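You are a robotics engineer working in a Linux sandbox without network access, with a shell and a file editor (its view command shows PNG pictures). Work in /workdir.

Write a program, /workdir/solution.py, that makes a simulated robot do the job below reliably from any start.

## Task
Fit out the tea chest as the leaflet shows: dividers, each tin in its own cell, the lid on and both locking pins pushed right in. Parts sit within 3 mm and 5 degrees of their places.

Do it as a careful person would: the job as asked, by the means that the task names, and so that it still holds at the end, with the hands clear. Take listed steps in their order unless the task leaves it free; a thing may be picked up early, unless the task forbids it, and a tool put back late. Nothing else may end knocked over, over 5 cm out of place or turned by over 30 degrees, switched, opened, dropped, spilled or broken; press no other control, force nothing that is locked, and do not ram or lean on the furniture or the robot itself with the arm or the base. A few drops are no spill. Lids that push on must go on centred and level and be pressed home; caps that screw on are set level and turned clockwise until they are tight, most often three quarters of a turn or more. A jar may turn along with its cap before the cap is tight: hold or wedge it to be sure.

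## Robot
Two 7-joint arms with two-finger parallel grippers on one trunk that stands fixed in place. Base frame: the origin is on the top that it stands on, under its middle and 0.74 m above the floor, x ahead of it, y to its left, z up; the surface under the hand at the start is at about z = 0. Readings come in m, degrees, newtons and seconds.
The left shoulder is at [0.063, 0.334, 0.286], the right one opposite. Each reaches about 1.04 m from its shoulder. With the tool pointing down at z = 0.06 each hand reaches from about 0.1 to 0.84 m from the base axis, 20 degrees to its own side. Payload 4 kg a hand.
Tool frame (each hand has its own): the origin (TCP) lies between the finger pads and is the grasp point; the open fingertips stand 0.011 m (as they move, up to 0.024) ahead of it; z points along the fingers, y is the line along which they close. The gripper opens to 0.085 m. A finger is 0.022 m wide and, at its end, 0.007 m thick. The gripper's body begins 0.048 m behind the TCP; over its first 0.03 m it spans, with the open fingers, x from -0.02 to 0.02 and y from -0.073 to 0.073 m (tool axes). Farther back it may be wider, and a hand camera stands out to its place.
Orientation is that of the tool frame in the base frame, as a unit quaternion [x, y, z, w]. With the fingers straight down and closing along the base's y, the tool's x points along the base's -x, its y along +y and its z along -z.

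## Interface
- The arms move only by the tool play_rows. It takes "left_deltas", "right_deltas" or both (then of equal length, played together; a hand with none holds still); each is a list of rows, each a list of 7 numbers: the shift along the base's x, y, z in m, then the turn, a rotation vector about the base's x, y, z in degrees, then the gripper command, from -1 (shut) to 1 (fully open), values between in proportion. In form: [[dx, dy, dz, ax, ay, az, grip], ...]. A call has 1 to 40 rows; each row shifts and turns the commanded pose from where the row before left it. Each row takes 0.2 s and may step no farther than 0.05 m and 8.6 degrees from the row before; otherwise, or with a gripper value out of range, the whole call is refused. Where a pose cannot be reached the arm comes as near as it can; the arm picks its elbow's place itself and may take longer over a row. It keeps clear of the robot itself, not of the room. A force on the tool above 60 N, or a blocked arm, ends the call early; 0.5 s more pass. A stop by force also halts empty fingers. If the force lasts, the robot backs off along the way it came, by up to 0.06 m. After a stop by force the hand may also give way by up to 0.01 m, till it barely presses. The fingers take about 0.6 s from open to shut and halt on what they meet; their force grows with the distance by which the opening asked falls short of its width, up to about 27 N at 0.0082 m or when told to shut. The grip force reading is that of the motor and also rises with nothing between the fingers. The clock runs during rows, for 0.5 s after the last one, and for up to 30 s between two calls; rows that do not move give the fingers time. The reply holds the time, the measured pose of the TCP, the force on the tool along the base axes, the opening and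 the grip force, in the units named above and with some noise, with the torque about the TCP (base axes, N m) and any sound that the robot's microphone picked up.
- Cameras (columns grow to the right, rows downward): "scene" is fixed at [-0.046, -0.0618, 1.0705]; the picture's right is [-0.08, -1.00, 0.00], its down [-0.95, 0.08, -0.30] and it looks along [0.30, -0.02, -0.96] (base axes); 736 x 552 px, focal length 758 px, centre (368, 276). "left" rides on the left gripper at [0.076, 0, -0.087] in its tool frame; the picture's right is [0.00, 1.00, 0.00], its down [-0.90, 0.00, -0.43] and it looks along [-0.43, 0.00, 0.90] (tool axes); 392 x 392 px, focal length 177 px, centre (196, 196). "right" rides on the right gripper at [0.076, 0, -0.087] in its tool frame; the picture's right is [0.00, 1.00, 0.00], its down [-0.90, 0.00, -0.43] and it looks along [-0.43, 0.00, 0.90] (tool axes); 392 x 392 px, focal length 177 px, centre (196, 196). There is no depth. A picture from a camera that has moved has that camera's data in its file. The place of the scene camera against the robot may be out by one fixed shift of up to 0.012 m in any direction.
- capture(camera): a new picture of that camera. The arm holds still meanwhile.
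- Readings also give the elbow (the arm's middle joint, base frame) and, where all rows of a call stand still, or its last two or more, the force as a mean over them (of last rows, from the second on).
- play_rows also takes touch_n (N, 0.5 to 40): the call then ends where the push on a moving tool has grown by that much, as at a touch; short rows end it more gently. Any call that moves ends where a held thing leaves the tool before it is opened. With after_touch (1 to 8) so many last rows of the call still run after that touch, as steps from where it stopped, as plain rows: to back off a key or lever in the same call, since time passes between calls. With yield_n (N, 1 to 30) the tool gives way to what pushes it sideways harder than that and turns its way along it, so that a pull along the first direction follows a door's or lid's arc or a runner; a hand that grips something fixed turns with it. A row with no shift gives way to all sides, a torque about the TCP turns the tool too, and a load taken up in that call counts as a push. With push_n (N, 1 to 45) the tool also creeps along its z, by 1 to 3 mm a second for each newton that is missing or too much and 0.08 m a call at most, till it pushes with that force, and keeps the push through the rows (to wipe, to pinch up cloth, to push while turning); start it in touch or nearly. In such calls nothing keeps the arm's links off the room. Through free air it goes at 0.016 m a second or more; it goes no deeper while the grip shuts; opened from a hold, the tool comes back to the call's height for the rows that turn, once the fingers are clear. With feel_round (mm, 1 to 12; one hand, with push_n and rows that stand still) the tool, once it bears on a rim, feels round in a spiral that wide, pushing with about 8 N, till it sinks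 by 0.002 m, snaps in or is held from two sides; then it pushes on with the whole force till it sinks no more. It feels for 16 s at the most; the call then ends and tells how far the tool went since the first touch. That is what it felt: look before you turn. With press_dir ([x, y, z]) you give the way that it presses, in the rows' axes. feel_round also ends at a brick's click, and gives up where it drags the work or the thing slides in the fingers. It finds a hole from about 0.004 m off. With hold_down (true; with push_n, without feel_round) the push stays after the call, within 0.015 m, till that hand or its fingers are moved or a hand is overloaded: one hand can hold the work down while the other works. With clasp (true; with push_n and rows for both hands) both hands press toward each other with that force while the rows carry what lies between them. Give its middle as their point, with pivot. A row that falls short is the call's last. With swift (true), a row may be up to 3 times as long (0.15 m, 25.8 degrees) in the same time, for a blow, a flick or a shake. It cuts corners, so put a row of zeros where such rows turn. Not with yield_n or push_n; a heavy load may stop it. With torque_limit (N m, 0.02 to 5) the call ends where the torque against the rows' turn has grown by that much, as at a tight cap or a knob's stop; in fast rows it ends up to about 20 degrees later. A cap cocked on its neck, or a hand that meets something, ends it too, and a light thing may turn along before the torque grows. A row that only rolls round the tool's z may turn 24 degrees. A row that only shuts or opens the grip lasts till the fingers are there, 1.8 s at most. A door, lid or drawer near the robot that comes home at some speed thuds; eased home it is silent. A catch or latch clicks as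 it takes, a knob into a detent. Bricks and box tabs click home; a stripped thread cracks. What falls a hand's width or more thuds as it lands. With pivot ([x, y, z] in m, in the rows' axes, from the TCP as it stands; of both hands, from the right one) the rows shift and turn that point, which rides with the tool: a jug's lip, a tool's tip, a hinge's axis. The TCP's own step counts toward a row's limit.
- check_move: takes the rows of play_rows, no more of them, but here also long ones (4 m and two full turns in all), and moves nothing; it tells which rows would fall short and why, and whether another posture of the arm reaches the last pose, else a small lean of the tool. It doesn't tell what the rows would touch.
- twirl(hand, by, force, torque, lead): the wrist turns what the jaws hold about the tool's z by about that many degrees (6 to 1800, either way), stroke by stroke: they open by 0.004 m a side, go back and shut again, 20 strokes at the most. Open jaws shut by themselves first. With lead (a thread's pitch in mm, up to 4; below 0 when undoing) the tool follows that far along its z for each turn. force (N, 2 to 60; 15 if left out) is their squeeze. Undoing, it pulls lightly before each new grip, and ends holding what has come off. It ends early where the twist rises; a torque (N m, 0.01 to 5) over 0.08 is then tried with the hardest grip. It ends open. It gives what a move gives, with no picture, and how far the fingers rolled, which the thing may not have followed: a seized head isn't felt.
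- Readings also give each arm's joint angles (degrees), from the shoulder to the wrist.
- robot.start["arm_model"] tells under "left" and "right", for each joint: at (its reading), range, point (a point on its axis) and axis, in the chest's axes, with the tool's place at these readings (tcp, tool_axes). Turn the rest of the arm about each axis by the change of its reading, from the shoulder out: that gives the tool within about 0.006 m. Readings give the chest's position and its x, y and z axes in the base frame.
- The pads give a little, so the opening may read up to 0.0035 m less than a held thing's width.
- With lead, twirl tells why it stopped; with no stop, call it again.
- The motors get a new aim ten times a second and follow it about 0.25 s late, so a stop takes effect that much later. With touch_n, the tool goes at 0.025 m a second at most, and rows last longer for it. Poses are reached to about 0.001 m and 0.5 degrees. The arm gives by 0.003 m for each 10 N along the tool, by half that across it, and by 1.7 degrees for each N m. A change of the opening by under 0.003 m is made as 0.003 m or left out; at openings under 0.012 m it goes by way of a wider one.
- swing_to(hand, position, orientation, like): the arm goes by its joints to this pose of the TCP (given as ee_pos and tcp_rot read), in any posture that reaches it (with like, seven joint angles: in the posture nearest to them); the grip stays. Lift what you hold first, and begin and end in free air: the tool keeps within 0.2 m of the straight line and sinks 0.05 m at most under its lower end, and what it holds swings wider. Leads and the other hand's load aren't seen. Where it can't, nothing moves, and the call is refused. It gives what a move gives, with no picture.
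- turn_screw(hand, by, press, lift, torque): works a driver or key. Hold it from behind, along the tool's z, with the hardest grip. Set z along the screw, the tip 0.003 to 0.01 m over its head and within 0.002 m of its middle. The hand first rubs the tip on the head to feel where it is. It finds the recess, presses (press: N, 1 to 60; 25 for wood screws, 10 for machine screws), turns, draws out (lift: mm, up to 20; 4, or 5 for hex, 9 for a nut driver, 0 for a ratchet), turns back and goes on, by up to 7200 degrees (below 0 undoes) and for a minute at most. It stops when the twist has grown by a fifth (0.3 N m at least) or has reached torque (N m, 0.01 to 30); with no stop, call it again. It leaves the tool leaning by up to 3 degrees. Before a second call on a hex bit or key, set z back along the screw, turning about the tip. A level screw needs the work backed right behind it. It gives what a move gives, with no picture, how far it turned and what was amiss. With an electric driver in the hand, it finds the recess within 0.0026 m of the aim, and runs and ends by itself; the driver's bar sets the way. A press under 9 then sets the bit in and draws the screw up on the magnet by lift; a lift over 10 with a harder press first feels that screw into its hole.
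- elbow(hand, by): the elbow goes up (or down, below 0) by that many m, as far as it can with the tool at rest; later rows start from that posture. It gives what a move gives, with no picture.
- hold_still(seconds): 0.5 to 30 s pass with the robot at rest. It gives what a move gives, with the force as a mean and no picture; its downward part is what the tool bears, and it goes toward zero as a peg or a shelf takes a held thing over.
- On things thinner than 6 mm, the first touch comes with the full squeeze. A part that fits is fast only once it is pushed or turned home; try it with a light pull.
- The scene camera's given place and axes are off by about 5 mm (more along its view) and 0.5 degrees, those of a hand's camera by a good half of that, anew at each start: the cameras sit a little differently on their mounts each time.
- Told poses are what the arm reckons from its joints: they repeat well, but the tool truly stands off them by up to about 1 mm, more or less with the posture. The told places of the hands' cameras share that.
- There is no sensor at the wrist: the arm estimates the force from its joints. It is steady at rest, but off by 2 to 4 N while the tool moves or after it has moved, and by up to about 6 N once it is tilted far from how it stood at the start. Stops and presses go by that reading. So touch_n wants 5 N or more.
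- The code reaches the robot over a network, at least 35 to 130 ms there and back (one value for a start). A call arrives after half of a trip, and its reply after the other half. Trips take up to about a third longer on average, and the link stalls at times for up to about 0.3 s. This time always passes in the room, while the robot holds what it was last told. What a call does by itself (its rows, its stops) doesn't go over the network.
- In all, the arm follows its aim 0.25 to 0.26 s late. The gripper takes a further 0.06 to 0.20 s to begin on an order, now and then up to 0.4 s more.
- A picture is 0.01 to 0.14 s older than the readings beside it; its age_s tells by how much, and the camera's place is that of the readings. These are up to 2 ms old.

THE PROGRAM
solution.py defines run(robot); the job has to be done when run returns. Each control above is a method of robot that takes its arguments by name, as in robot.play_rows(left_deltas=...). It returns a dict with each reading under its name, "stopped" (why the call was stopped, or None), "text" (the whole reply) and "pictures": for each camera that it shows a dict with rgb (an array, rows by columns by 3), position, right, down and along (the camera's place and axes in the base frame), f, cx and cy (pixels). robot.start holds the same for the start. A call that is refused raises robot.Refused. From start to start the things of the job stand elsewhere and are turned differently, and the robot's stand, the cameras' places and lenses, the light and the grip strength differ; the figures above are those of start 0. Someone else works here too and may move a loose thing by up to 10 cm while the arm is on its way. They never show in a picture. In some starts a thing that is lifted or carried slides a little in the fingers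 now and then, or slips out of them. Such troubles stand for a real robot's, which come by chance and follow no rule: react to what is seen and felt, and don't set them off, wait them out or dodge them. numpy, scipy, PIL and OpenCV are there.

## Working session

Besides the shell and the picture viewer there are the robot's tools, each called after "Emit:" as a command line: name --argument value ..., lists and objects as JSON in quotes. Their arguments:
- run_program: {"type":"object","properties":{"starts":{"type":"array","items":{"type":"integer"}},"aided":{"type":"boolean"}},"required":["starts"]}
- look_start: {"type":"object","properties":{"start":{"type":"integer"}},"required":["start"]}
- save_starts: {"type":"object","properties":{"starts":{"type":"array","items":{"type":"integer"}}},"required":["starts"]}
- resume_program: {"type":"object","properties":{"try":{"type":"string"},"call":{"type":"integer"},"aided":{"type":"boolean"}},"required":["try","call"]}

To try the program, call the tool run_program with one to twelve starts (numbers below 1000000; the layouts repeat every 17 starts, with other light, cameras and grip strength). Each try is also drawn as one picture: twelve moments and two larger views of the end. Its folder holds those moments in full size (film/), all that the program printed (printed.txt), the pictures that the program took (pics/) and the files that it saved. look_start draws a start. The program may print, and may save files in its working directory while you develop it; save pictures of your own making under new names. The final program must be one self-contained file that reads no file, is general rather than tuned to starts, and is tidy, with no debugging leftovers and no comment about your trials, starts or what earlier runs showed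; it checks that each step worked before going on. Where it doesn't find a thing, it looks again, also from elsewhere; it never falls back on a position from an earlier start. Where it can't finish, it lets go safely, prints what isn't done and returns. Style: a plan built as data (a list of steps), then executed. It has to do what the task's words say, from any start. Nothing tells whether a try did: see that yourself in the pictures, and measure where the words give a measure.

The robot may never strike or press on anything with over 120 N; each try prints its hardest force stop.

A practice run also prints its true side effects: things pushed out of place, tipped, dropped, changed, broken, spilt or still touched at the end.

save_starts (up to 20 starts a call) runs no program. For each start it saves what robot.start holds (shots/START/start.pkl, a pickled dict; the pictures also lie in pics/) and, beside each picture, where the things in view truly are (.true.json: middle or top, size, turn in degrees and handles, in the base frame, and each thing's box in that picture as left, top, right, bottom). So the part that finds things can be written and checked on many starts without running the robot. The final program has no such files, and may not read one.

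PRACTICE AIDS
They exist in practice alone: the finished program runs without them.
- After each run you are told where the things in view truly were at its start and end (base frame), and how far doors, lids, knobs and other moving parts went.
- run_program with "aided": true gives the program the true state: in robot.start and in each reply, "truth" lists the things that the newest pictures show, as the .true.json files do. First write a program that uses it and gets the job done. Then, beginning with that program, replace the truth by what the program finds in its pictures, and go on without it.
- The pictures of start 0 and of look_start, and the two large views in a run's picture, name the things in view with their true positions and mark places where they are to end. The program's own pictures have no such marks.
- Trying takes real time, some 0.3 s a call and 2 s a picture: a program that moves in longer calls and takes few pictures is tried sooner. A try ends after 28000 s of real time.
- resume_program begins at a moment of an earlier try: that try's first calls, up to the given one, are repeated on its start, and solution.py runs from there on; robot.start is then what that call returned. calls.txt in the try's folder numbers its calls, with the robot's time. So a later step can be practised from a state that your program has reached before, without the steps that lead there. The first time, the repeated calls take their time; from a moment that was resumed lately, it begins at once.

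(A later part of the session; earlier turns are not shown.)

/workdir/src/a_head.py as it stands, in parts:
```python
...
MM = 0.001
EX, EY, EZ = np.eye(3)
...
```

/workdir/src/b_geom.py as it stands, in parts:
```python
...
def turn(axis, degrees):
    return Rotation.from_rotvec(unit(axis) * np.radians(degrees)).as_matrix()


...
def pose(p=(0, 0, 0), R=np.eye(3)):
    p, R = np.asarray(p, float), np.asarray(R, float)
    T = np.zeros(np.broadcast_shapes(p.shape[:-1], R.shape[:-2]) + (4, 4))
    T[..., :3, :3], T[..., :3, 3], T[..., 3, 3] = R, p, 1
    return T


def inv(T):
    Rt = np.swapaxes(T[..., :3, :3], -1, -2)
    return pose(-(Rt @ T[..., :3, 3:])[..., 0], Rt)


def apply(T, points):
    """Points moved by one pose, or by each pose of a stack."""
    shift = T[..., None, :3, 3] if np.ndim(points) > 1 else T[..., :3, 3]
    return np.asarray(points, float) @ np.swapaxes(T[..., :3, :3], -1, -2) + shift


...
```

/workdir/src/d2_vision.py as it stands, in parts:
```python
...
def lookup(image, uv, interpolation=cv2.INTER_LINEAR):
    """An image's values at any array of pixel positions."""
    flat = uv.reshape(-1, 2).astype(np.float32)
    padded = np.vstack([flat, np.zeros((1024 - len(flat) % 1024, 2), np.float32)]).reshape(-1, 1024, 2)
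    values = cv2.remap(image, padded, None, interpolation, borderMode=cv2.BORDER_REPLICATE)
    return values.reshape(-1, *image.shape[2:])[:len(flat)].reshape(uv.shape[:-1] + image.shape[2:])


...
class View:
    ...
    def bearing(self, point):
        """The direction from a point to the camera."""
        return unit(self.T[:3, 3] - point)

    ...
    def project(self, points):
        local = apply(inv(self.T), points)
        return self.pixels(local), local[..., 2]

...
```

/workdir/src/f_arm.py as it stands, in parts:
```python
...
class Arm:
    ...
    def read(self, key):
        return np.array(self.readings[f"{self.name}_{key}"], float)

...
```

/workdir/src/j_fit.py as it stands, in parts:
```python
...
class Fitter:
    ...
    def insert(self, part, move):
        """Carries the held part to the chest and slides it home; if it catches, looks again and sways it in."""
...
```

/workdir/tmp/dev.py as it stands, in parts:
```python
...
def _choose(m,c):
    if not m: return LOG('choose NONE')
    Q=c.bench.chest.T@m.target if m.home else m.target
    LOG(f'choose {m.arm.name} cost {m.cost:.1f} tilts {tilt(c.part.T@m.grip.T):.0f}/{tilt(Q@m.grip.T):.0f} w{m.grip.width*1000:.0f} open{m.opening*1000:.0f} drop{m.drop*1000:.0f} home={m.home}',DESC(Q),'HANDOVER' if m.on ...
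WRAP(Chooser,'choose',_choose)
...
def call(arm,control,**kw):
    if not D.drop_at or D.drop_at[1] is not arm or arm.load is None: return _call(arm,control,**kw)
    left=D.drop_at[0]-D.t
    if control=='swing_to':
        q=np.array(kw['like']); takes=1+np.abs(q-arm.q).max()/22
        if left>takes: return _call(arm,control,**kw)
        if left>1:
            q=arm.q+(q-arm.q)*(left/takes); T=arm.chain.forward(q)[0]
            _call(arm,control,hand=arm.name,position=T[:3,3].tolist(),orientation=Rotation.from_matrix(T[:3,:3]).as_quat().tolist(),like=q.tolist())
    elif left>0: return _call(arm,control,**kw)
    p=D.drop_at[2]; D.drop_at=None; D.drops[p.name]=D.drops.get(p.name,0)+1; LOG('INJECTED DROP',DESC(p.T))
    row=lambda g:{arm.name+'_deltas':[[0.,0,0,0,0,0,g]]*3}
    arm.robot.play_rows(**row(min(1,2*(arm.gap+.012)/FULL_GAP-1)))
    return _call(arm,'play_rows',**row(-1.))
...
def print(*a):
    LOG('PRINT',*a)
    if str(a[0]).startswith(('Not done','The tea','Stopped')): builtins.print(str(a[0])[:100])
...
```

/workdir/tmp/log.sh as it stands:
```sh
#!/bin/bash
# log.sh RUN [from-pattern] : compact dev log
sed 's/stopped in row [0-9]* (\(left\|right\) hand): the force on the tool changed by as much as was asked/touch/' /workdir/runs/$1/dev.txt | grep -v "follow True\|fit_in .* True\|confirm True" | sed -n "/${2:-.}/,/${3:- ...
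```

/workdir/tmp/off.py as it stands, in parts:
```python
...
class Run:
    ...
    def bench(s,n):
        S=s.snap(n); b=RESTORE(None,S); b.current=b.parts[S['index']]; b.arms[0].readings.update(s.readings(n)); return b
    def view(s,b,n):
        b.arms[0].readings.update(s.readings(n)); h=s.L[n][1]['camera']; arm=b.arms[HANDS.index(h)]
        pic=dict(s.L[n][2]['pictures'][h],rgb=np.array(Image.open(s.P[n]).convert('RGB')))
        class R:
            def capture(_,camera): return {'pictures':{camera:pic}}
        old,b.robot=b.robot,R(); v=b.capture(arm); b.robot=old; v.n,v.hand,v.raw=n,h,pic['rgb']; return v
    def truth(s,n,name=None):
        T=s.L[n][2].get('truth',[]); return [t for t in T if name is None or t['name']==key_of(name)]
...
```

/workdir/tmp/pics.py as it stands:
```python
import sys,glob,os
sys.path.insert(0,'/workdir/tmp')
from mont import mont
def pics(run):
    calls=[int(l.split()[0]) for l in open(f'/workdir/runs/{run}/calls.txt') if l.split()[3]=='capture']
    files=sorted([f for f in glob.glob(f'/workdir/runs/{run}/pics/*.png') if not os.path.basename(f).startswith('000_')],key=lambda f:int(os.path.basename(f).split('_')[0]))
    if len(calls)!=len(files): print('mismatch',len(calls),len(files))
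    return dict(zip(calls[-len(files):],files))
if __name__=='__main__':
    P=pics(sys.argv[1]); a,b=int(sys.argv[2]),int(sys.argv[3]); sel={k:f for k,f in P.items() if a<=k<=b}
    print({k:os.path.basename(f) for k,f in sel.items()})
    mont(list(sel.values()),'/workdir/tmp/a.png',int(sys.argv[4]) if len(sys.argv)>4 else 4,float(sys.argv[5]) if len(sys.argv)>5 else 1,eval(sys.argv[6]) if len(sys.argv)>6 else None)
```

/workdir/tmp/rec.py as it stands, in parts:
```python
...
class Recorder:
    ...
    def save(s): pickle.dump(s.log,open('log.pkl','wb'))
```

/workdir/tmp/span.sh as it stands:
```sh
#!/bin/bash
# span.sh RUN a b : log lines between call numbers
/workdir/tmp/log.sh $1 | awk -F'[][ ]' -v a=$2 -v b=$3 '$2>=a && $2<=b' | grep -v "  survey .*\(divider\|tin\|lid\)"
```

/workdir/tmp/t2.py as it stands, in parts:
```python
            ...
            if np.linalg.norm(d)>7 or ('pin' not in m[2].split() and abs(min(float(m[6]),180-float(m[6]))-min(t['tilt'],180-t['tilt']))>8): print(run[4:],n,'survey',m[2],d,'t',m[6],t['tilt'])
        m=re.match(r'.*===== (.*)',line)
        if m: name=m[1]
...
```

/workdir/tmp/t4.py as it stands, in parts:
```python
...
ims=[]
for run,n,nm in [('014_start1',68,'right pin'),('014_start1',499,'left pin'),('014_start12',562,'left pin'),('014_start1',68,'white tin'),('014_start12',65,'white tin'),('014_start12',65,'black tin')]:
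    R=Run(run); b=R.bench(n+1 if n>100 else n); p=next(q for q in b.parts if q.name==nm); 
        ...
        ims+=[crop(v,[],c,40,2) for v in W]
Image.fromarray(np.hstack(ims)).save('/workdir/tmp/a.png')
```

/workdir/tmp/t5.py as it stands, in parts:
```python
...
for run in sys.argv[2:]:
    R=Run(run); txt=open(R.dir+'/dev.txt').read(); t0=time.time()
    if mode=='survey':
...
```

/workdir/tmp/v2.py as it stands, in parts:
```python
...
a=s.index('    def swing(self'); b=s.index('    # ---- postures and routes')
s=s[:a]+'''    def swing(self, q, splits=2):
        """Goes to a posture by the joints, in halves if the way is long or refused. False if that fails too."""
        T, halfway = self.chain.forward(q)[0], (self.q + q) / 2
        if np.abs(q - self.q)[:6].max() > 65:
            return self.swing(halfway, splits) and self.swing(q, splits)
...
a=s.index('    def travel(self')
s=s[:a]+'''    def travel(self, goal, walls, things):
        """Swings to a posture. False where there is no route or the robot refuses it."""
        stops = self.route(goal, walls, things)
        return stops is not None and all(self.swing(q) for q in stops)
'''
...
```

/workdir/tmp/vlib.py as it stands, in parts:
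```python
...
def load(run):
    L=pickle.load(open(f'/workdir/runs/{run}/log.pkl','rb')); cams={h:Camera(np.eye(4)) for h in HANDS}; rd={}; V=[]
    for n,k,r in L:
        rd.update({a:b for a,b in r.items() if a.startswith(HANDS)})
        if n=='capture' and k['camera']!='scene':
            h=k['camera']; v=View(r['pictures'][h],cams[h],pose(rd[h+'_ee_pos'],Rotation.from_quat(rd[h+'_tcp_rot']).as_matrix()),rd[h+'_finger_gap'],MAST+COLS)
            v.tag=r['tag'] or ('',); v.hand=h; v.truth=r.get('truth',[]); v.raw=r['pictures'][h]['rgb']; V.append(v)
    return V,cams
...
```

```bash
cd /workdir; cat > tmp/t6.py <<'EOF'
# one line per part: drops, where it was then found, and the setbacks
from off import *
import re, itertools
for run in sys.argv[1:]:
    R=Run(run); txt=open(R.dir+'/dev.txt').read(); print('##',run,'chest',re.findall(r'calibrate right.*chest (.*)',txt)[0][:22])
    for blk in re.split(r'(?=\[\d+ [^\n]*\] =====)',txt)[1:]:
        name=re.search(r'===== (.*)',blk)[1]; n0=int(re.match(r'\[(\d+)',blk)[1]); ev=[]
        for l in blk.split('\n'):
            m=re.match(r'\[(\d+) [^\]]*\] *(.*)',l)
            if not m: continue
            n,l=int(m[1]),m[2]
            if l.startswith('INJECTED') or l.startswith('RECOVER Slipped') and not (ev and ev[-1].startswith('DROP')):
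                T=[t for k in range(n+2,n+45) if k<len(R.L) for t in R.truth(k,name)]; before=[t['centre'] for k in range(max(0,n-25),n-8) for t in R.truth(k,name)]
                T=[t for t in T if all(np.linalg.norm(np.subtract(t['centre'],c))>.003 for c in before) and not(abs(t['centre'][2]-.03)<.002 and t['tilt']<3)]
                ev.append(('DROP' if l[0]=='I' else 'SLIP')+f'@{n}'+(f"{[round(c*1000) for c in T[0]['centre']]}t{T[0]['tilt']}".replace(' ','') if T else '?'))
            elif l.startswith('PRINT') and 'slipped' not in l: ev.append(' '.join(l.split(': ',1)[-1].replace('the ','').replace('it is ','').split()[:4]))
            elif l.startswith('choose') and 'home=False' in l: ev.append('HO' if 'HANDOVER' in l else 'aside')
            elif l.startswith('PRESS'): ev.append('press')
            elif l.startswith('stroke False'): ev.append('caught')
            elif l.startswith('fit_in'): ev.append('OK' if l.endswith('True') else 'FAIL')
        if len(ev)>1: print(' ',n0,name.replace(' divider',''),':',' > '.join(k+(f'*{c}' if (c:=len(list(g)))>1 else '') for k,g in itertools.groupby(ev))[:330])
EOF
python3 tmp/t6.py 015_start{0,3,5,7,9,10,13,14}
```

```text
## 015_start0 chest [ 283.1 -125.3    0. ]
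  70 back long : DROP@95[258,-364,54]t1 > OK
  105 front long : DROP@124[264,-302,22]t91 > HO > OK
  188 left short : DROP@204[356,-226,20]t0 > aside > DROP@254[121,-162,2]t90 > HO > no longer where it > HO > OK
  360 right short : DROP@385? > OK
  394 lid : DROP@412[356,213,68]t0 > OK
  451 left pin : DROP@470[399,-194,6]t4 > DROP@494[425,-3,6]t30 > aside*2 > OK
  593 right pin : DROP@615[382,-317,15]t21 > caught > SLIP@656[215,-253,6]t101 > aside > left hand fell short > aside > DROP@707[241,-261,6]t120 > fingertips did not find*10 > FAIL
## 015_start3 chest [ 333.9 -175.3    0. ]
  67 back long : DROP@81[269,-378,23]t90 > OK
  124 front long : HO > DROP@145[340,-136,60]t90 > HO > DROP@188[361,-59,2]t90 > aside > fingertips did not find > aside > fingertips did not find > aside > fingertips did not find > aside > fingertips did not find > aside > fingertips did not find > aside > fingertips did not find > aside > fingertips did not find > aside > fingertips did not fin
  441 left short : DROP@457[353,-353,19]t84 > aside > fingertips did not find > aside > fingertips did not find > aside > fingertips did not find > aside > fingertips did not find > aside > fingers shut to 0.0 > aside > HO > OK
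  644 right short : DROP@669? > OK
  678 lid : DROP@694[384,-80,101]t5 > OK
  735 left pin : DROP@754[400,-146,89]t1 > OK
  828 right pin : no two views of*3 > nowhere to be seen*11 > FAIL
## 015_start5 chest [333.5 125.2   0. ] y-
  67 back long : DROP@95[296,-103,55]t1 > OK
  104 front long : DROP@134? > OK
  143 left short : DROP@162[368,7,6]t76 > DROP@208[360,-85,23]t90 > aside > fingertips did not find > aside > fingertips did not find > aside > fingertips did not find > aside > fingertips did not find > aside > fingertips did not find > aside > fingertips did not find > aside > fingertips did not find > aside*2 > fingertips did not find > aside >
  458 right short : HO > OK
  511 lid : DROP@527[382,222,100]t5 > no two views of > DROP@677[340,127,93]t0 > right hand met something > OK
  733 left pin : DROP@751[384,180,89]t2 > DROP@807[335,271,14]t90 > aside > no grip reaches it*9 > FAIL
  1225 right pin : no two views of*2 > neither camera can get*11 > FAIL
## 015_start7 chest [334.1 125.7   0. ] y-
  66 back long : DROP@91[248,-104,54]t1 > OK
  144 left short : DROP@162[331,116,55]t88 > HO > OK
  227 right short : DROP@246[387,-46,20]t82 > HO > OK
  310 lid : DROP@324[443,302,72]t28 > OK
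  396 left pin : aside > DROP@414[503,-90,6]t68 > aside > left hand met something > aside > DROP@457[432,57,6]t49 > aside*4 > fingertips did not find > aside*7 > FAIL
  722 right pin : DROP@740[436,-145,44]t0 > OK
## 015_start9 chest [233.7  25.3   0. ] y-
  111 front long : DROP@132[217,-199,23]t90 > HO > DROP@158[271,-113,8]t100 > aside > fingertips did not find > aside > fingertips did not find > aside > fingertips did not find > aside > fingertips did not find > aside > fingertips did not find > aside > fingertips did not find > aside > fingertips did not find > aside > fingertips did not find >
  397 left short : DROP@416[286,-228,23]t90 > aside > SLIP@443[199,-233,36]t87 > HO > DROP@486[363,152,8]t94 > HO*2 > OK
  631 right short : nowhere to be seen > aside > no two views of > right arm finds no*11 > FAIL
  862 lid : right arm finds no*14 > FAIL
  904 left pin : right arm finds no*11 > aside > DROP@972[312,-384,6]t149 > aside > left hand met something > aside > DROP@1035[328,-391,6]t32 > FAIL
  1039 right pin : DROP@1059[400,-365,6]t102 > right hand met something*5 > DROP@1227[180,-299,12]t130 > right hand met something > left hand met something*7 > FAIL
## 015_start10 chest [334.3 125.    0. ] y-
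  67 back long : DROP@83[356,113,55]t19 > HO > no longer where it > caught > OK
  153 front long : DROP@171[305,-69,23]t90 > HO > OK
  227 left short : DROP@246[356,-25,19]t102 > HO > DROP@273[360,-44,23]t91 > HO > no longer where it > HO > OK
  377 right short : DROP@394[405,-97,54]t0 > DROP@414[379,8,7]t107 > aside > fingertips did not find > aside > fingertips did not find > aside > fingertips did not find > aside > fingertips did not find > aside > fingertips did not find > aside > fingertips did not find > aside > fingertips did not find > HO > fingers shut to 0.0 > aside > fingerti
  633 lid : DROP@648[355,165,96]t5 > caught > OK
  734 left pin : DROP@751[394,159,89]t2 > OK
  824 right pin : no two views of > nowhere to be seen*10 > neither camera can get*2 > FAIL
## 015_start13 chest [333.8  25.1   0. ] y-
  68 back long : DROP@95[250,-196,54]t0 > OK
  104 front long : DROP@123[250,-220,54]t1 > DROP@148[287,-128,38]t92 > HO > OK
  208 left short : DROP@226[326,-135,22]t91 > HO > OK
  288 right short : DROP@306[355,-52,78]t0 > OK
  352 lid : DROP@376[335,25,75]t0 > OK
  385 left pin : DROP@405[508,-192,6]t171 > aside > DROP@460[296,89,89]t120 > OK
  534 right pin : nowhere to be seen*13 > FAIL
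## 015_start14 chest [ 333.6 -175.     0. ]
  67 back long : DROP@83[397,-314,8]t97 > HO > fingers shut to 0.0 > HO > fingers shut to 0.0 > aside > SLIP@147[404,-267,20]t180 > OK
  223 front long : HO > DROP@240[361,-54,20]t162 > aside > DROP@266[270,296,2]t90 > HO > OK
  341 left short : DROP@361[406,-427,54]t0 > OK
  370 right short : DROP@395? > OK
  404 lid : DROP@421[356,-224,75]t0 > OK
  435 left pin : DROP@452[416,-216,89]t4 > OK
  524 right pin : no two views of*5 > nowhere to be seen*6 > no two views of > FAIL
```

```bash
cd /workdir && export W=165; tmp/span.sh 015_start0 494 560 | grep -v "PRINT\|chest moved"; echo; tmp/span.sh 015_start0 615 765 | grep -v "PRINT\|chest moved"
```

```text
[494 1035s c79] INJECTED DROP [ 353.2 -124.9  115.8] y39.8 t0.3
[496 1038s c79] RECOVER Slipped('it slipped out of the fingers')
[508 1059s c82] locate [423.7  -2.1   5.8] y-54.8 t0.0 3 views merit 0.30 | truth d=[-0.7  0.1 -0.2] y-54.0 t30
[508 1059s c86] choose left cost 3.6 tilts 0/0 w14 open21 drop0 home=False [409.1  -0.9   4.5] y-99.8 t0.0 
[516 1082s c86]    stop: touch [423.9  -4.5  24.3] F [-0.2, -0.4, 0.5] touch 6
[518 1084s c86] grasped gap 11.6 held-nominal [-0.3 -0.1 -0.8] | truth d=[ 1.  -0.5  0.5] y-43.0 t30
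[523 1097s c87]    stop: touch [408.9  -2.1  25.1] F [-0.1, 1.9, -1.1] touch 8
[526 1101s c87] put_down [409.9  -0.5   6.2] y-99.9 t0.1 | truth d=[ 0.7 -1.4  0.2] y-90.0 t30
[532 1112s c88] locate [407.9   1.7   5.9] y-89.9 t0.0 2 views merit 0.35 | truth d=[-1.1  0.7 -0.1] y-90.0 t30
[532 1112s c91] choose left cost 2.4 tilts 0/0 w12 open19 drop0 home=False [139.1 -30.9   4.5] y0.1 t0.0 
[541 1132s c92]    stop: touch [408.6  -0.5  24.5] F [-0.3, -0.5, 0.3] touch 6
[543 1135s c92] grasped gap 11.6 held-nominal [ 0.  -0.  -0.6] | truth d=[-0.4 -0.3  0.6] y-88.0 t31
[548 1151s c92]    stop: touch [140.8 -30.4  25.3] F [0.0, 1.3, 0.7] touch 8
[551 1154s c92] put_down [139.6 -30.5   6.6] y0.3 t0.2 | truth d=[-0.4  0.6  0.6] y0.0 t30
[559 1172s c94] locate [138.2 -31.4   5.6] y-1.9 t0.0 2 views merit 0.28 | truth d=[-1.8 -0.4 -0.4] y0.0 t30
[559 1172s c94] choose left cost 1.2 tilts 0/0 w12 open19 drop0 home=True [284.2 -28.9  48.6] y90.0 t0.0 

[615 1281s c99] INJECTED DROP [ 377.3 -324.1  123. ] y65.7 t4.0
[616 1283s c99]    SOUND ['heard: thud']
[617 1284s c99] RECOVER Slipped('it slipped out of the fingers')
[627 1306s c100] locate [ 381.4 -318.4   15.8] y65.9 t0.0 2 views merit 0.43 | truth d=[-0.2 -0.5  0.8] y66.0 t21
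[627 1306s c100] choose left cost 3.7 tilts 10/10 w12 open19 drop0 home=True [ 283.8 -219.5   48.6] y-90.0 t0.0 
[637 1326s c101]    stop: touch [ 389.3 -302.6   38.6] F [-0.8, 1.9, 0.5] touch 6
[639 1328s c101] grasped gap 10.9 held-nominal [0.5 0.  0. ] | truth d=[ 0.5 -0.3  3. ] y65.0 t20
[650 1353s c101]   stroke False sway 0.8 part-goal [ -0.5 -13.1   1.5] F [-0.4 -6.3  3.3] gap 10.6
[656 1363s c101]    stop: stopped in row 26 (left hand): the held thing left the tool [ 283.3 -240.4   69.3] F [-0.4, 1.0, -0.7] touch 9
[656 1363s c101] RECOVER Slipped('it slipped out of the fingers')
[669 1389s c103] locate [ 212.3 -253.1    5.8] y18.7 t0.0 3 views merit 0.34 | truth d=[-1.7  0.2 -0.2] y22.0 t101
[669 1389s c106] choose left cost 3.4 tilts 0/0 w18 open25 drop0 home=False [139.1 -30.9   4.5] y-26.3 t0.0 
[681 1417s c107] RECOVER Setback('the left hand fell short of its aim')
[691 1435s c108] locate [ 212.8 -253.4    7.1] y22.4 t0.0 2 views merit 0.37 | truth d=[-1.3  0.   1.1] y22.0 t101
[691 1435s c112] choose left cost 3.8 tilts 0/0 w26 open33 drop0 home=False [ 409.1 -210.9    4.5] y-67.6 t0.0 
[703 1466s c113]    stop: touch [ 216.3 -253.7   23.4] F [-1.4, 1.6, 1.0] touch 6
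[705 1468s c113] grasped gap 11.6 held-nominal [ 0.2  0.2 -1.5] | truth d=[0.4 8.7 0.4] y74.0 t92
[707 1471s c113] INJECTED DROP [ 213.3 -252.8  111. ] y21.8 t0.3
[708 1473s c113]    SOUND ['heard: thud']
[709 1474s c113] RECOVER Slipped('it slipped out of the fingers')
[719 1496s c115] locate [ 241.1 -260.4    6.2] y-129.7 t0.0 2 views merit 0.40 | truth d=[-0.5 -0.2  0.2] y-130.0 t120
[719 1496s c115] choose left cost 2.3 tilts 0/0 w12 open19 drop0 home=True [ 283.1 -215.3   48.6] y-90.5 t0.0 
[731 1518s c115]    stop: touch [ 233.  -271.7   33.2] F [-0.2, 0.4, -0.7] touch 6
[731 1518s c115] RECOVER Setback('the fingertips did not find what it lies on')
[741 1537s c117] locate [ 241.1 -260.     6.6] y-130.1 t0.0 2 views merit 0.32 | truth d=[-0.6  0.2  0.6] y-130.0 t120
[741 1537s c117] choose left cost 4.1 tilts 0/0 w12 open19 drop0 home=True [ 283.1 -215.3   48.6] y-90.5 t0.0 
[753 1560s c117]    stop: touch [ 232.  -270.6   33.4] F [-1.7, -0.1, 1.4] touch 6
[753 1560s c117] RECOVER Setback('the fingertips did not find what it lies on')
[763 1577s c119] locate [ 241.6 -260.1    6.8] y-131.8 t0.0 2 views merit 0.35 | truth d=[-0.1  0.2  0.8] y-130.0 t120
[763 1577s c119] choose left cost 5.9 tilts 0/0 w12 open19 drop0 home=True [ 283.1 -215.3   48.6] y-90.5 t0.0 
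```

```bash
cd /workdir && export W=150; F='PRINT\|chest moved\|SOUND\|REFUSED\|Slipped\|shortfall'; tmp/span.sh 015_start3 457 500 | grep -v "$F"; echo; tmp/span.sh 015_start5 208 250 | grep -v "$F"; echo; tmp/span.sh 015_start9 158 185 | grep -v "$F"; echo; tmp/span.sh 015_start9 416 460 | grep -v "$F"; echo;  tmp/span.sh 015_start14 83 160 | grep -v "$F"; python3 - <<'EOF'
import sys; sys.path.insert(0,'tmp')
from off import *
import json
for s in range(17):
    o={}
    for c in ['scene','left','right']:
        for t in json.load(open(f'/workdir/shots/{s}/pics/000_{c}.true.json'))['things']:
            if 'board' in t['name']: o[tuple(t['centre'])]=(t['centre'],t['size'],t['yaw'])
    if o: print(s,list(o.values()))
for run in ['015_start0','015_start7','015_start13','015_start14','015_start3']:
    R=Run(run); o={}
    for e in R.L:
        for t in e[2].get('truth',[]):
            if 'board' in t['name']: o[round(t['centre'][1],1)]=(t['centre'],t['size'],t['yaw'])
    print(run,list(o.values()))
EOF
```

```text
[457 1031s c142] INJECTED DROP [ 373.6 -379.7  126.4] y134.5 t0.1
[466 1044s c143] locate [ 352.5 -353.3   19.6] y112.8 t84.8 2 views merit 0.44 | truth d=[-0.5 -0.3  0.6] y-67.0 t84
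[466 1044s c144] choose right cost 6.5 tilts 0/0 w42 open60 drop0 home=False [234.5 305.2  19.3] y-112.2 t84.8 
[474 1058s c144]    stop: touch [ 353.5 -353.1   39.7] F [-1.5, 0.3, 2.3] touch 6
[474 1058s c144] RECOVER Setback('the fingertips did not find what it lies on')
[482 1070s c145] locate [ 352.5 -352.8   20.1] y113.0 t84.8 2 views merit 0.51 | truth d=[-0.5  0.2  1.1] y-67.0 t84
[482 1070s c146] choose right cost 6.8 tilts 0/0 w42 open60 drop0 home=False [234.5 305.2  19.2] y113.0 t84.8 
[489 1086s c147]    stop: touch [ 353.4 -352.5   39.6] F [-1.6, -1.0, 0.9] touch 6
[489 1086s c147] RECOVER Setback('the fingertips did not find what it lies on')
[497 1099s c147] locate [ 352.6 -352.8   19.8] y113.0 t83.5 2 views merit 0.67 | truth d=[-0.4  0.2  0.8] y-67.0 t84
[497 1099s c149] choose left cost 6.5 tilts 0/0 w43 open61 drop0 home=False [  54.5 -159.8   19.8] y68.0 t83.5 

[208 469s c73] INJECTED DROP [370.9 -66.5 126. ] y121.3 t0.3
[218 490s c75] locate [368.9   6.1   8.3] y-177.6 t72.2 2 views merit 0.49 | truth d=[ 0.9 -0.9  2.3] y-178.0 t76
[218 490s c76] choose left cost 7.9 tilts 0/0 w59 open77 drop0 home=False [ 100.  -133.4    8.3] y-132.6 t72.2 
[226 504s c77]    stop: touch [407.8   7.4  24.4] F [0.0, -1.2, 3.4] touch 6
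[226 504s c77] RECOVER Setback('the fingertips did not find what it lies on')
[235 517s c78] locate [368.    6.3   8.2] y2.0 t74.4 2 views merit 0.45 | truth d=[ 0.  -0.7  2.2] y-178.0 t76
[235 517s c81] choose right cost 8.1 tilts 0/0 w59 open77 drop0 home=False [160.   16.6   8.2] y2.0 t74.4 
[243 536s c81]    stop: touch [407.    8.5  23.1] F [1.3, -0.5, 2.0] touch 6
[243 536s c81] RECOVER Setback('the fingertips did not find what it lies on')

[158 350s c44] INJECTED DROP [300.4 -97.9 209. ] y26.4 t81.1
[171 386s c47] locate [ 270.4 -112.7    8.9] y15.5 t100.3 3 views merit 0.43 | truth d=[-0.6  0.3  0.9] y-164.0 t100
[171 386s c48] choose left cost 7.3 tilts 0/0 w40 open49 drop0 home=False [  56.  -137.1    8.7] y15.5 t100.3 
[182 409s c49]    stop: touch [ 223.6 -128.    29.8] F [-0.9, 0.7, 0.3] touch 6
[182 409s c49] RECOVER Setback('the fingertips did not find what it lies on')

[416 942s c116] INJECTED DROP [ 265.3 -234.8  126.2] y94.3 t8.9
[426 964s c117] locate [ 285.7 -227.9   24.6] y94.2 t90.0 2 views merit 0.56 | truth d=[-0.3  0.1  1.6] y-86.0 t90
[426 964s c119] choose left cost 8.1 tilts 0/0 w61 open79 drop0 home=False [  56.  -137.1    2.3] y4.2 t90.0 
[439 994s c120] grasped gap 65.1 held-nominal [ 0.3 -5.4 -0.2] | truth d=[-0.2  1.1 -0. ] y-88.0 t93
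[443 1001s c121]    stop: stopped (left hand): the held thing left the tool [ 136.3 -185.4  202.4] F [-2.3, 0.2, -3.1] touch None
[455 1030s c125] locate [ 198.8 -233.1   36.3] y54.7 t86.4 3 views merit 0.44 | truth d=[-0.2 -0.1  0.3] y-125.0 t87
[455 1030s c126] choose left cost 3.7 tilts 17/45 w40 open58 drop0 home=False [360.   0. 220.] y180.0 t45.0 HANDOVER

[83 166s c29] INJECTED DROP [ 357.1 -254.4  150.9] y-128.0 t3.0
[94 196s c31] locate [ 396.8 -314.4    9.2] y25.3 t97.4 3 views merit 0.54 | truth d=[-0.2 -0.4  1.2] y25.0 t97
[94 196s c32] choose right cost 2.2 tilts 8/45 w40 open49 drop0 home=False [360.   0. 220.] y0.0 t45.0 HANDOVER
[101 216s c32]    stop: touch [ 446.8 -288.1   25.3] F [1.1, -0.5, 1.8] touch 6
[103 218s c32]    stop: stopped in row 1 (right hand): the force on the tool passed its limit at 60 N (the readings are from after the [ 448.  -288.  
[103 218s c32] RECOVER Setback('the fingers shut to 0.0 mm on it')
[111 230s c34] locate [ 391.3 -302.3    8.3] y21.6 t96.6 2 views merit 0.45 | truth d=[-0.7 -0.3  1.3] y21.0 t97
[111 230s c35] choose left cost 2.2 tilts 7/45 w40 open49 drop0 home=False [360.   0. 220.] y180.0 t45.0 HANDOVER
[123 254s c35]    stop: touch [ 442.7 -279.8   24.4] F [-0.1, 1.2, 2.5] touch 6
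[125 257s c35] RECOVER Setback('the fingers shut to 0.0 mm on it')
[135 277s c37] locate [ 388.9 -296.     7.8] y19.1 t97.1 2 views merit 0.46 | truth d=[-0.1  0.   1.8] y19.0 t98
[135 277s c38] choose right cost 6.9 tilts 0/0 w48 open66 drop0 home=False [249.9 306.6   6.8] y-115.9 t97.1 
[143 293s c38]    stop: touch [ 435.1 -279.2   17.6] F [0.4, 0.4, 1.7] touch 6
[145 296s c38] grasped gap 40.5 held-nominal [-0.5  1.   0.3] | truth d=[  2.1 -15.2   2.6] y2.0 t100
[147 299s c38]    stop: stopped in row 5 (right hand): the held thing left the tool [ 435.4 -279.2  124.7] F [1.0, 1.1, -0.1] touch None
015_start0 []
015_start7 []
015_start13 []
015_start14 []
015_start3 [([0.364, -0.472, 0.011], [0.27, 0.25, 0.021], -91.0), ([0.354, 0.11, 0.005], [0.27, 0.25, 0.009], -90.0)]
```

```bash
cd /workdir && cat > tmp/t7.py <<'EOF'
from off import *
R=Run('014_start12'); b=R.bench(729); caps=[c for c in R.caps if c<=730][-10:]; V=[R.view(b,c) for c in caps]
D=[t for t in R.L[0][2]['truth'] if 'divider' in t['name']]; c=np.mean([t['centre'] for t in D],0); yaw=D[0]['yaw']+90
M=pose((c[0],c[1],0),turn(EZ,yaw)); print(c,yaw,[ (t['name'],(apply(inv(M),np.array(t['centre']))*1000).round(1)) for t in R.L[0][2]['truth'] if 'divider' in t['name'] or ' pin' in t['name']])
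def ortho(v,M,z,lo=(-140,-200),hi=(190,120),s=2):
    x,y=np.meshgrid(np.arange(lo[0],hi[0],1/s),np.arange(lo[1],hi[1],1/s)); P=apply(M,np.stack([x,y,x*0+z],-1).reshape(-1,3)*MM); uv,_=v.project(P)
    im=np.clip(lookup(v.rgb,uv).reshape(*x.shape,3)**.8*200,0,255).astype(np.uint8).copy()
    for g in range(-200,200,20):
        for a,bb,t in(((int((g-lo[0])*s),0),(int((g-lo[0])*s),8),0),((0,int((g-lo[1])*s)),(8,int((g-lo[1])*s)),1)):
            cv2.line(im,a,bb,(255,0,0)); cv2.putText(im,str(g),(bb[0]-(10 if t==0 else -2),bb[1]+(10 if t==0 else 3)),0,.3,(255,0,0))
    return im
W=sorted(V,key=lambda v:-v.bearing(c)[2]+(np.abs(v.project(c)[0]-(196,150)).max()>130))[:1]
print(W[0].bearing(c))
Image.fromarray(np.hstack([ortho(W[0],M,21),ortho(W[0],M,9)])).save('/workdir/tmp/a.png')
for run in ['015_start0','015_start7','015_start13','015_start14','015_start3','015_start9']: pass
EOF
python3 tmp/t7.py
```

```text
[ 0.33 -0.41  0.03] -2.0 [('long divider', array([-66.8,   0.2,  29. ])), ('short divider', array([22.3,  0.3, 29. ])), ('long divider', array([-22.8,  -0.3,  29. ])), ('short divider', array([67.3, -0.2, 29. ])), ('locking pin', array([123.2,  31.8,  19. ])), ('locking pin', array([122.2, -26.2,  19. ]))]
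[0.29 0.07 0.95]
```

View /workdir/tmp/a.png

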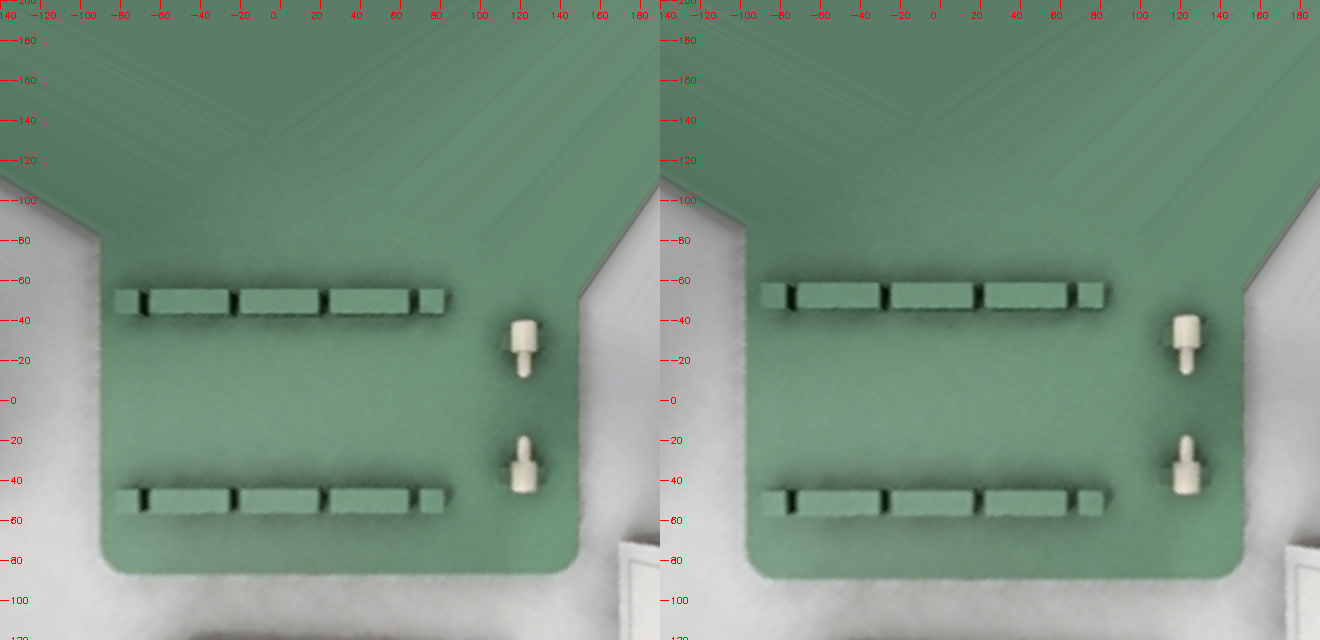

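```bash
cd /workdir; export W=150; F='PRINT\|SOUND\|Slipped\|shortfall'; for s in 7 10 14; do echo "# $s"; tmp/log.sh 015_start$s | awk '/chest moved/{s=$0; gsub(/.*moved \[/,"",s); split(s,a,/[] ]+/); x=(a[1]==""?a[2]:a[1]); y=(a[1]==""?a[3]:a[2]); if (x*x+y*y>36 && substr($1,2)+0>70) {print p4; print p3; print p2; print p1; print $0; print ""}} {p4=p3;p3=p2;p2=p1;p1=$0}' | head -30; done; tmp/span.sh 015_start9 835 875 | grep -v "$F" | head -24
```

```text
# 7
[750 1540s c150] locate [ 436.4 -142.2   20.1] y-93.6 t0.0 2 views merit 0.40 | truth d=[0.3 1.8 1.1] y-94.0 t0
[750 1540s c150] choose left cost 1.5 tilts 0/0 w12 open19 drop0 home=True [330.1  33.9  48.6] y-89.9 t0.0 
[759 1560s c151]    stop: touch [ 436.  -156.3   39.8] F [1.9, 1.1, 4.0] touch 6
[761 1562s c151] grasped gap 11.7 held-nominal [-0.1  0.  -1. ] | truth d=[ 0.7  1.2 -0.1] y-93.0 t0
[765 1568s c151]   chest moved [-7.7  5.9] 0.7 1 views

# 10
[691 1428s c172]   shortfall None [ 8.  25.7 12.7] [-6.5  5.9 15. ] | truth d=[0.2 0.9 0.2] y105.0 t9
[691 1428s c172] choose right cost 0.2 tilts 9/0 w26 open52 drop0 home=True [334.2 125.8  40. ] y0.1 t0.0 
[699 1443s c173] grasped gap 25.9 held-nominal [0.4 0.  0.1] | truth d=[0.3 0.1 1.1] y105.0 t9
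[711 1464s c174]   inspect 2 views d(tool) [ 0.1 -0.3 -0.3] [0.2 0.4 0.1] sup 0.38 | truth d=[-0.2  0.4  1.9] y90.0 t0
[711 1464s c175]   chest moved [-9.7  4.4] -6.8 3 views

[714 1470s c175]    stop: touch [323.8 130.9 134.5] F [0.6, 2.4, -1.0] touch 7
[715 1473s c175]    stop: touch [323.9 130.5 125.7] F [-1.2, 1.2, 1.0] touch 16
[715 1473s c175]   stroke False sway 0.0 part-goal [ 0.1 -0.4  8.6] F [-1.2  1.2  1. ] gap 26.6
[723 1487s c176]   inspect 2 views d(tool) [ 0.7 -2.3 -2.4] [ 2.3  0.3 -0.1] sup 0.50 | truth d=[ 0.1 -0.2  1.9] y83.0 t2
[723 1487s c176]   chest moved [ -2.1 -14.8] -0.2 2 views

# 14
[291 607s c85]    stop: touch [217.  310.4  19.2] F [0.3, -0.3, 0.6] touch 6
[293 609s c85] grasped gap 40.0 held-nominal [ 0.2 -1.6  0. ] | truth d=[-0.5  0.5  0.3] y-15.0 t90
[301 626s c86]   inspect 2 views d(tool) [0.5 0.6 0.4] [0.1 0.1 0.1] sup 0.58 | truth d=[-0.2  0.7  0.1] y180.0 t45
[310 640s c86] grasped gap 4.4 held-nominal [-0.9  0.   0.2] | truth d=[-0.4  0.7 -0. ] y180.0 t45
[315 651s c87]   chest moved [ 22.2 -55.2] 5.2 1 views

[835 2078s c378]   route right None
[836 2082s c378]    stop: stopped in row 3 (right hand): the arm was blocked (forearm on something outside) [-188.3 -265.4  477.3] F [-1.3, -0.7, 0.2]
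[836 2082s c379]   route right None
[837 2084s c379]    stop: stopped in row 1 (right hand): the arm was blocked [-186.6 -262.4  479.4] F [-1.9, -0.6, -0.3] touch None
[837 2084s c380]   route right None
[838 2086s c382]   route right None
[839 2088s c382]    stop: stopped in row 1 (right hand): the arm was blocked [-188.3 -261.   489.3] F [-1.2, -0.4, -0.7] touch None
[839 2088s c383]   route right None
[840 2090s c384]   route right None
[841 2092s c384]    stop: stopped in row 1 (right hand): the arm was blocked (forearm on something outside) [-192.9 -263.3  497.5] F [-2.6, -0.9, -0.8
[841 2092s c385]   route right None
[842 2095s c385]    stop: stopped in row 1 (right hand): the arm was blocked (forearm on something outside) [-191.4 -259.3  498.6] F [-1.7, -1.9, 0.0]
[842 2095s c386]   route right None
[843 2097s c387]   route right None
[844 2099s c387]    stop: stopped in row 1 (right hand): the arm was blocked (forearm on something outside) [-193.5 -259.5  506.9] F [-2.8, -1.9, -0.3
[844 2099s c389]   route right None
[845 2101s c390]   route right None
[846 2103s c390]    stop: stopped in row 1 (right hand): the arm was blocked [-194.1 -245.1  515.3] F [-1.8, 0.1, 0.4] touch None
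[846 2103s c391]   route right None
[847 2106s c391]    stop: stopped in row 2 (right hand): the arm was blocked [-196.6 -247.4  522.9] F [0.2, -1.1, -0.9] touch None
[847 2106s c392]   route right None
[848 2108s c392]    stop: stopped in row 2 (right hand): the arm was blocked [-195.  -245.6  524.6] F [-1.0, -1.2, -1.1] touch None
[848 2108s c393]   route right None
[849 2110s c393]    stop: stopped in row 1 (right hand): the arm was blocked [-194.8 -245.3  525. ] F [-0.8, -0.5, -1.3] touch None
```

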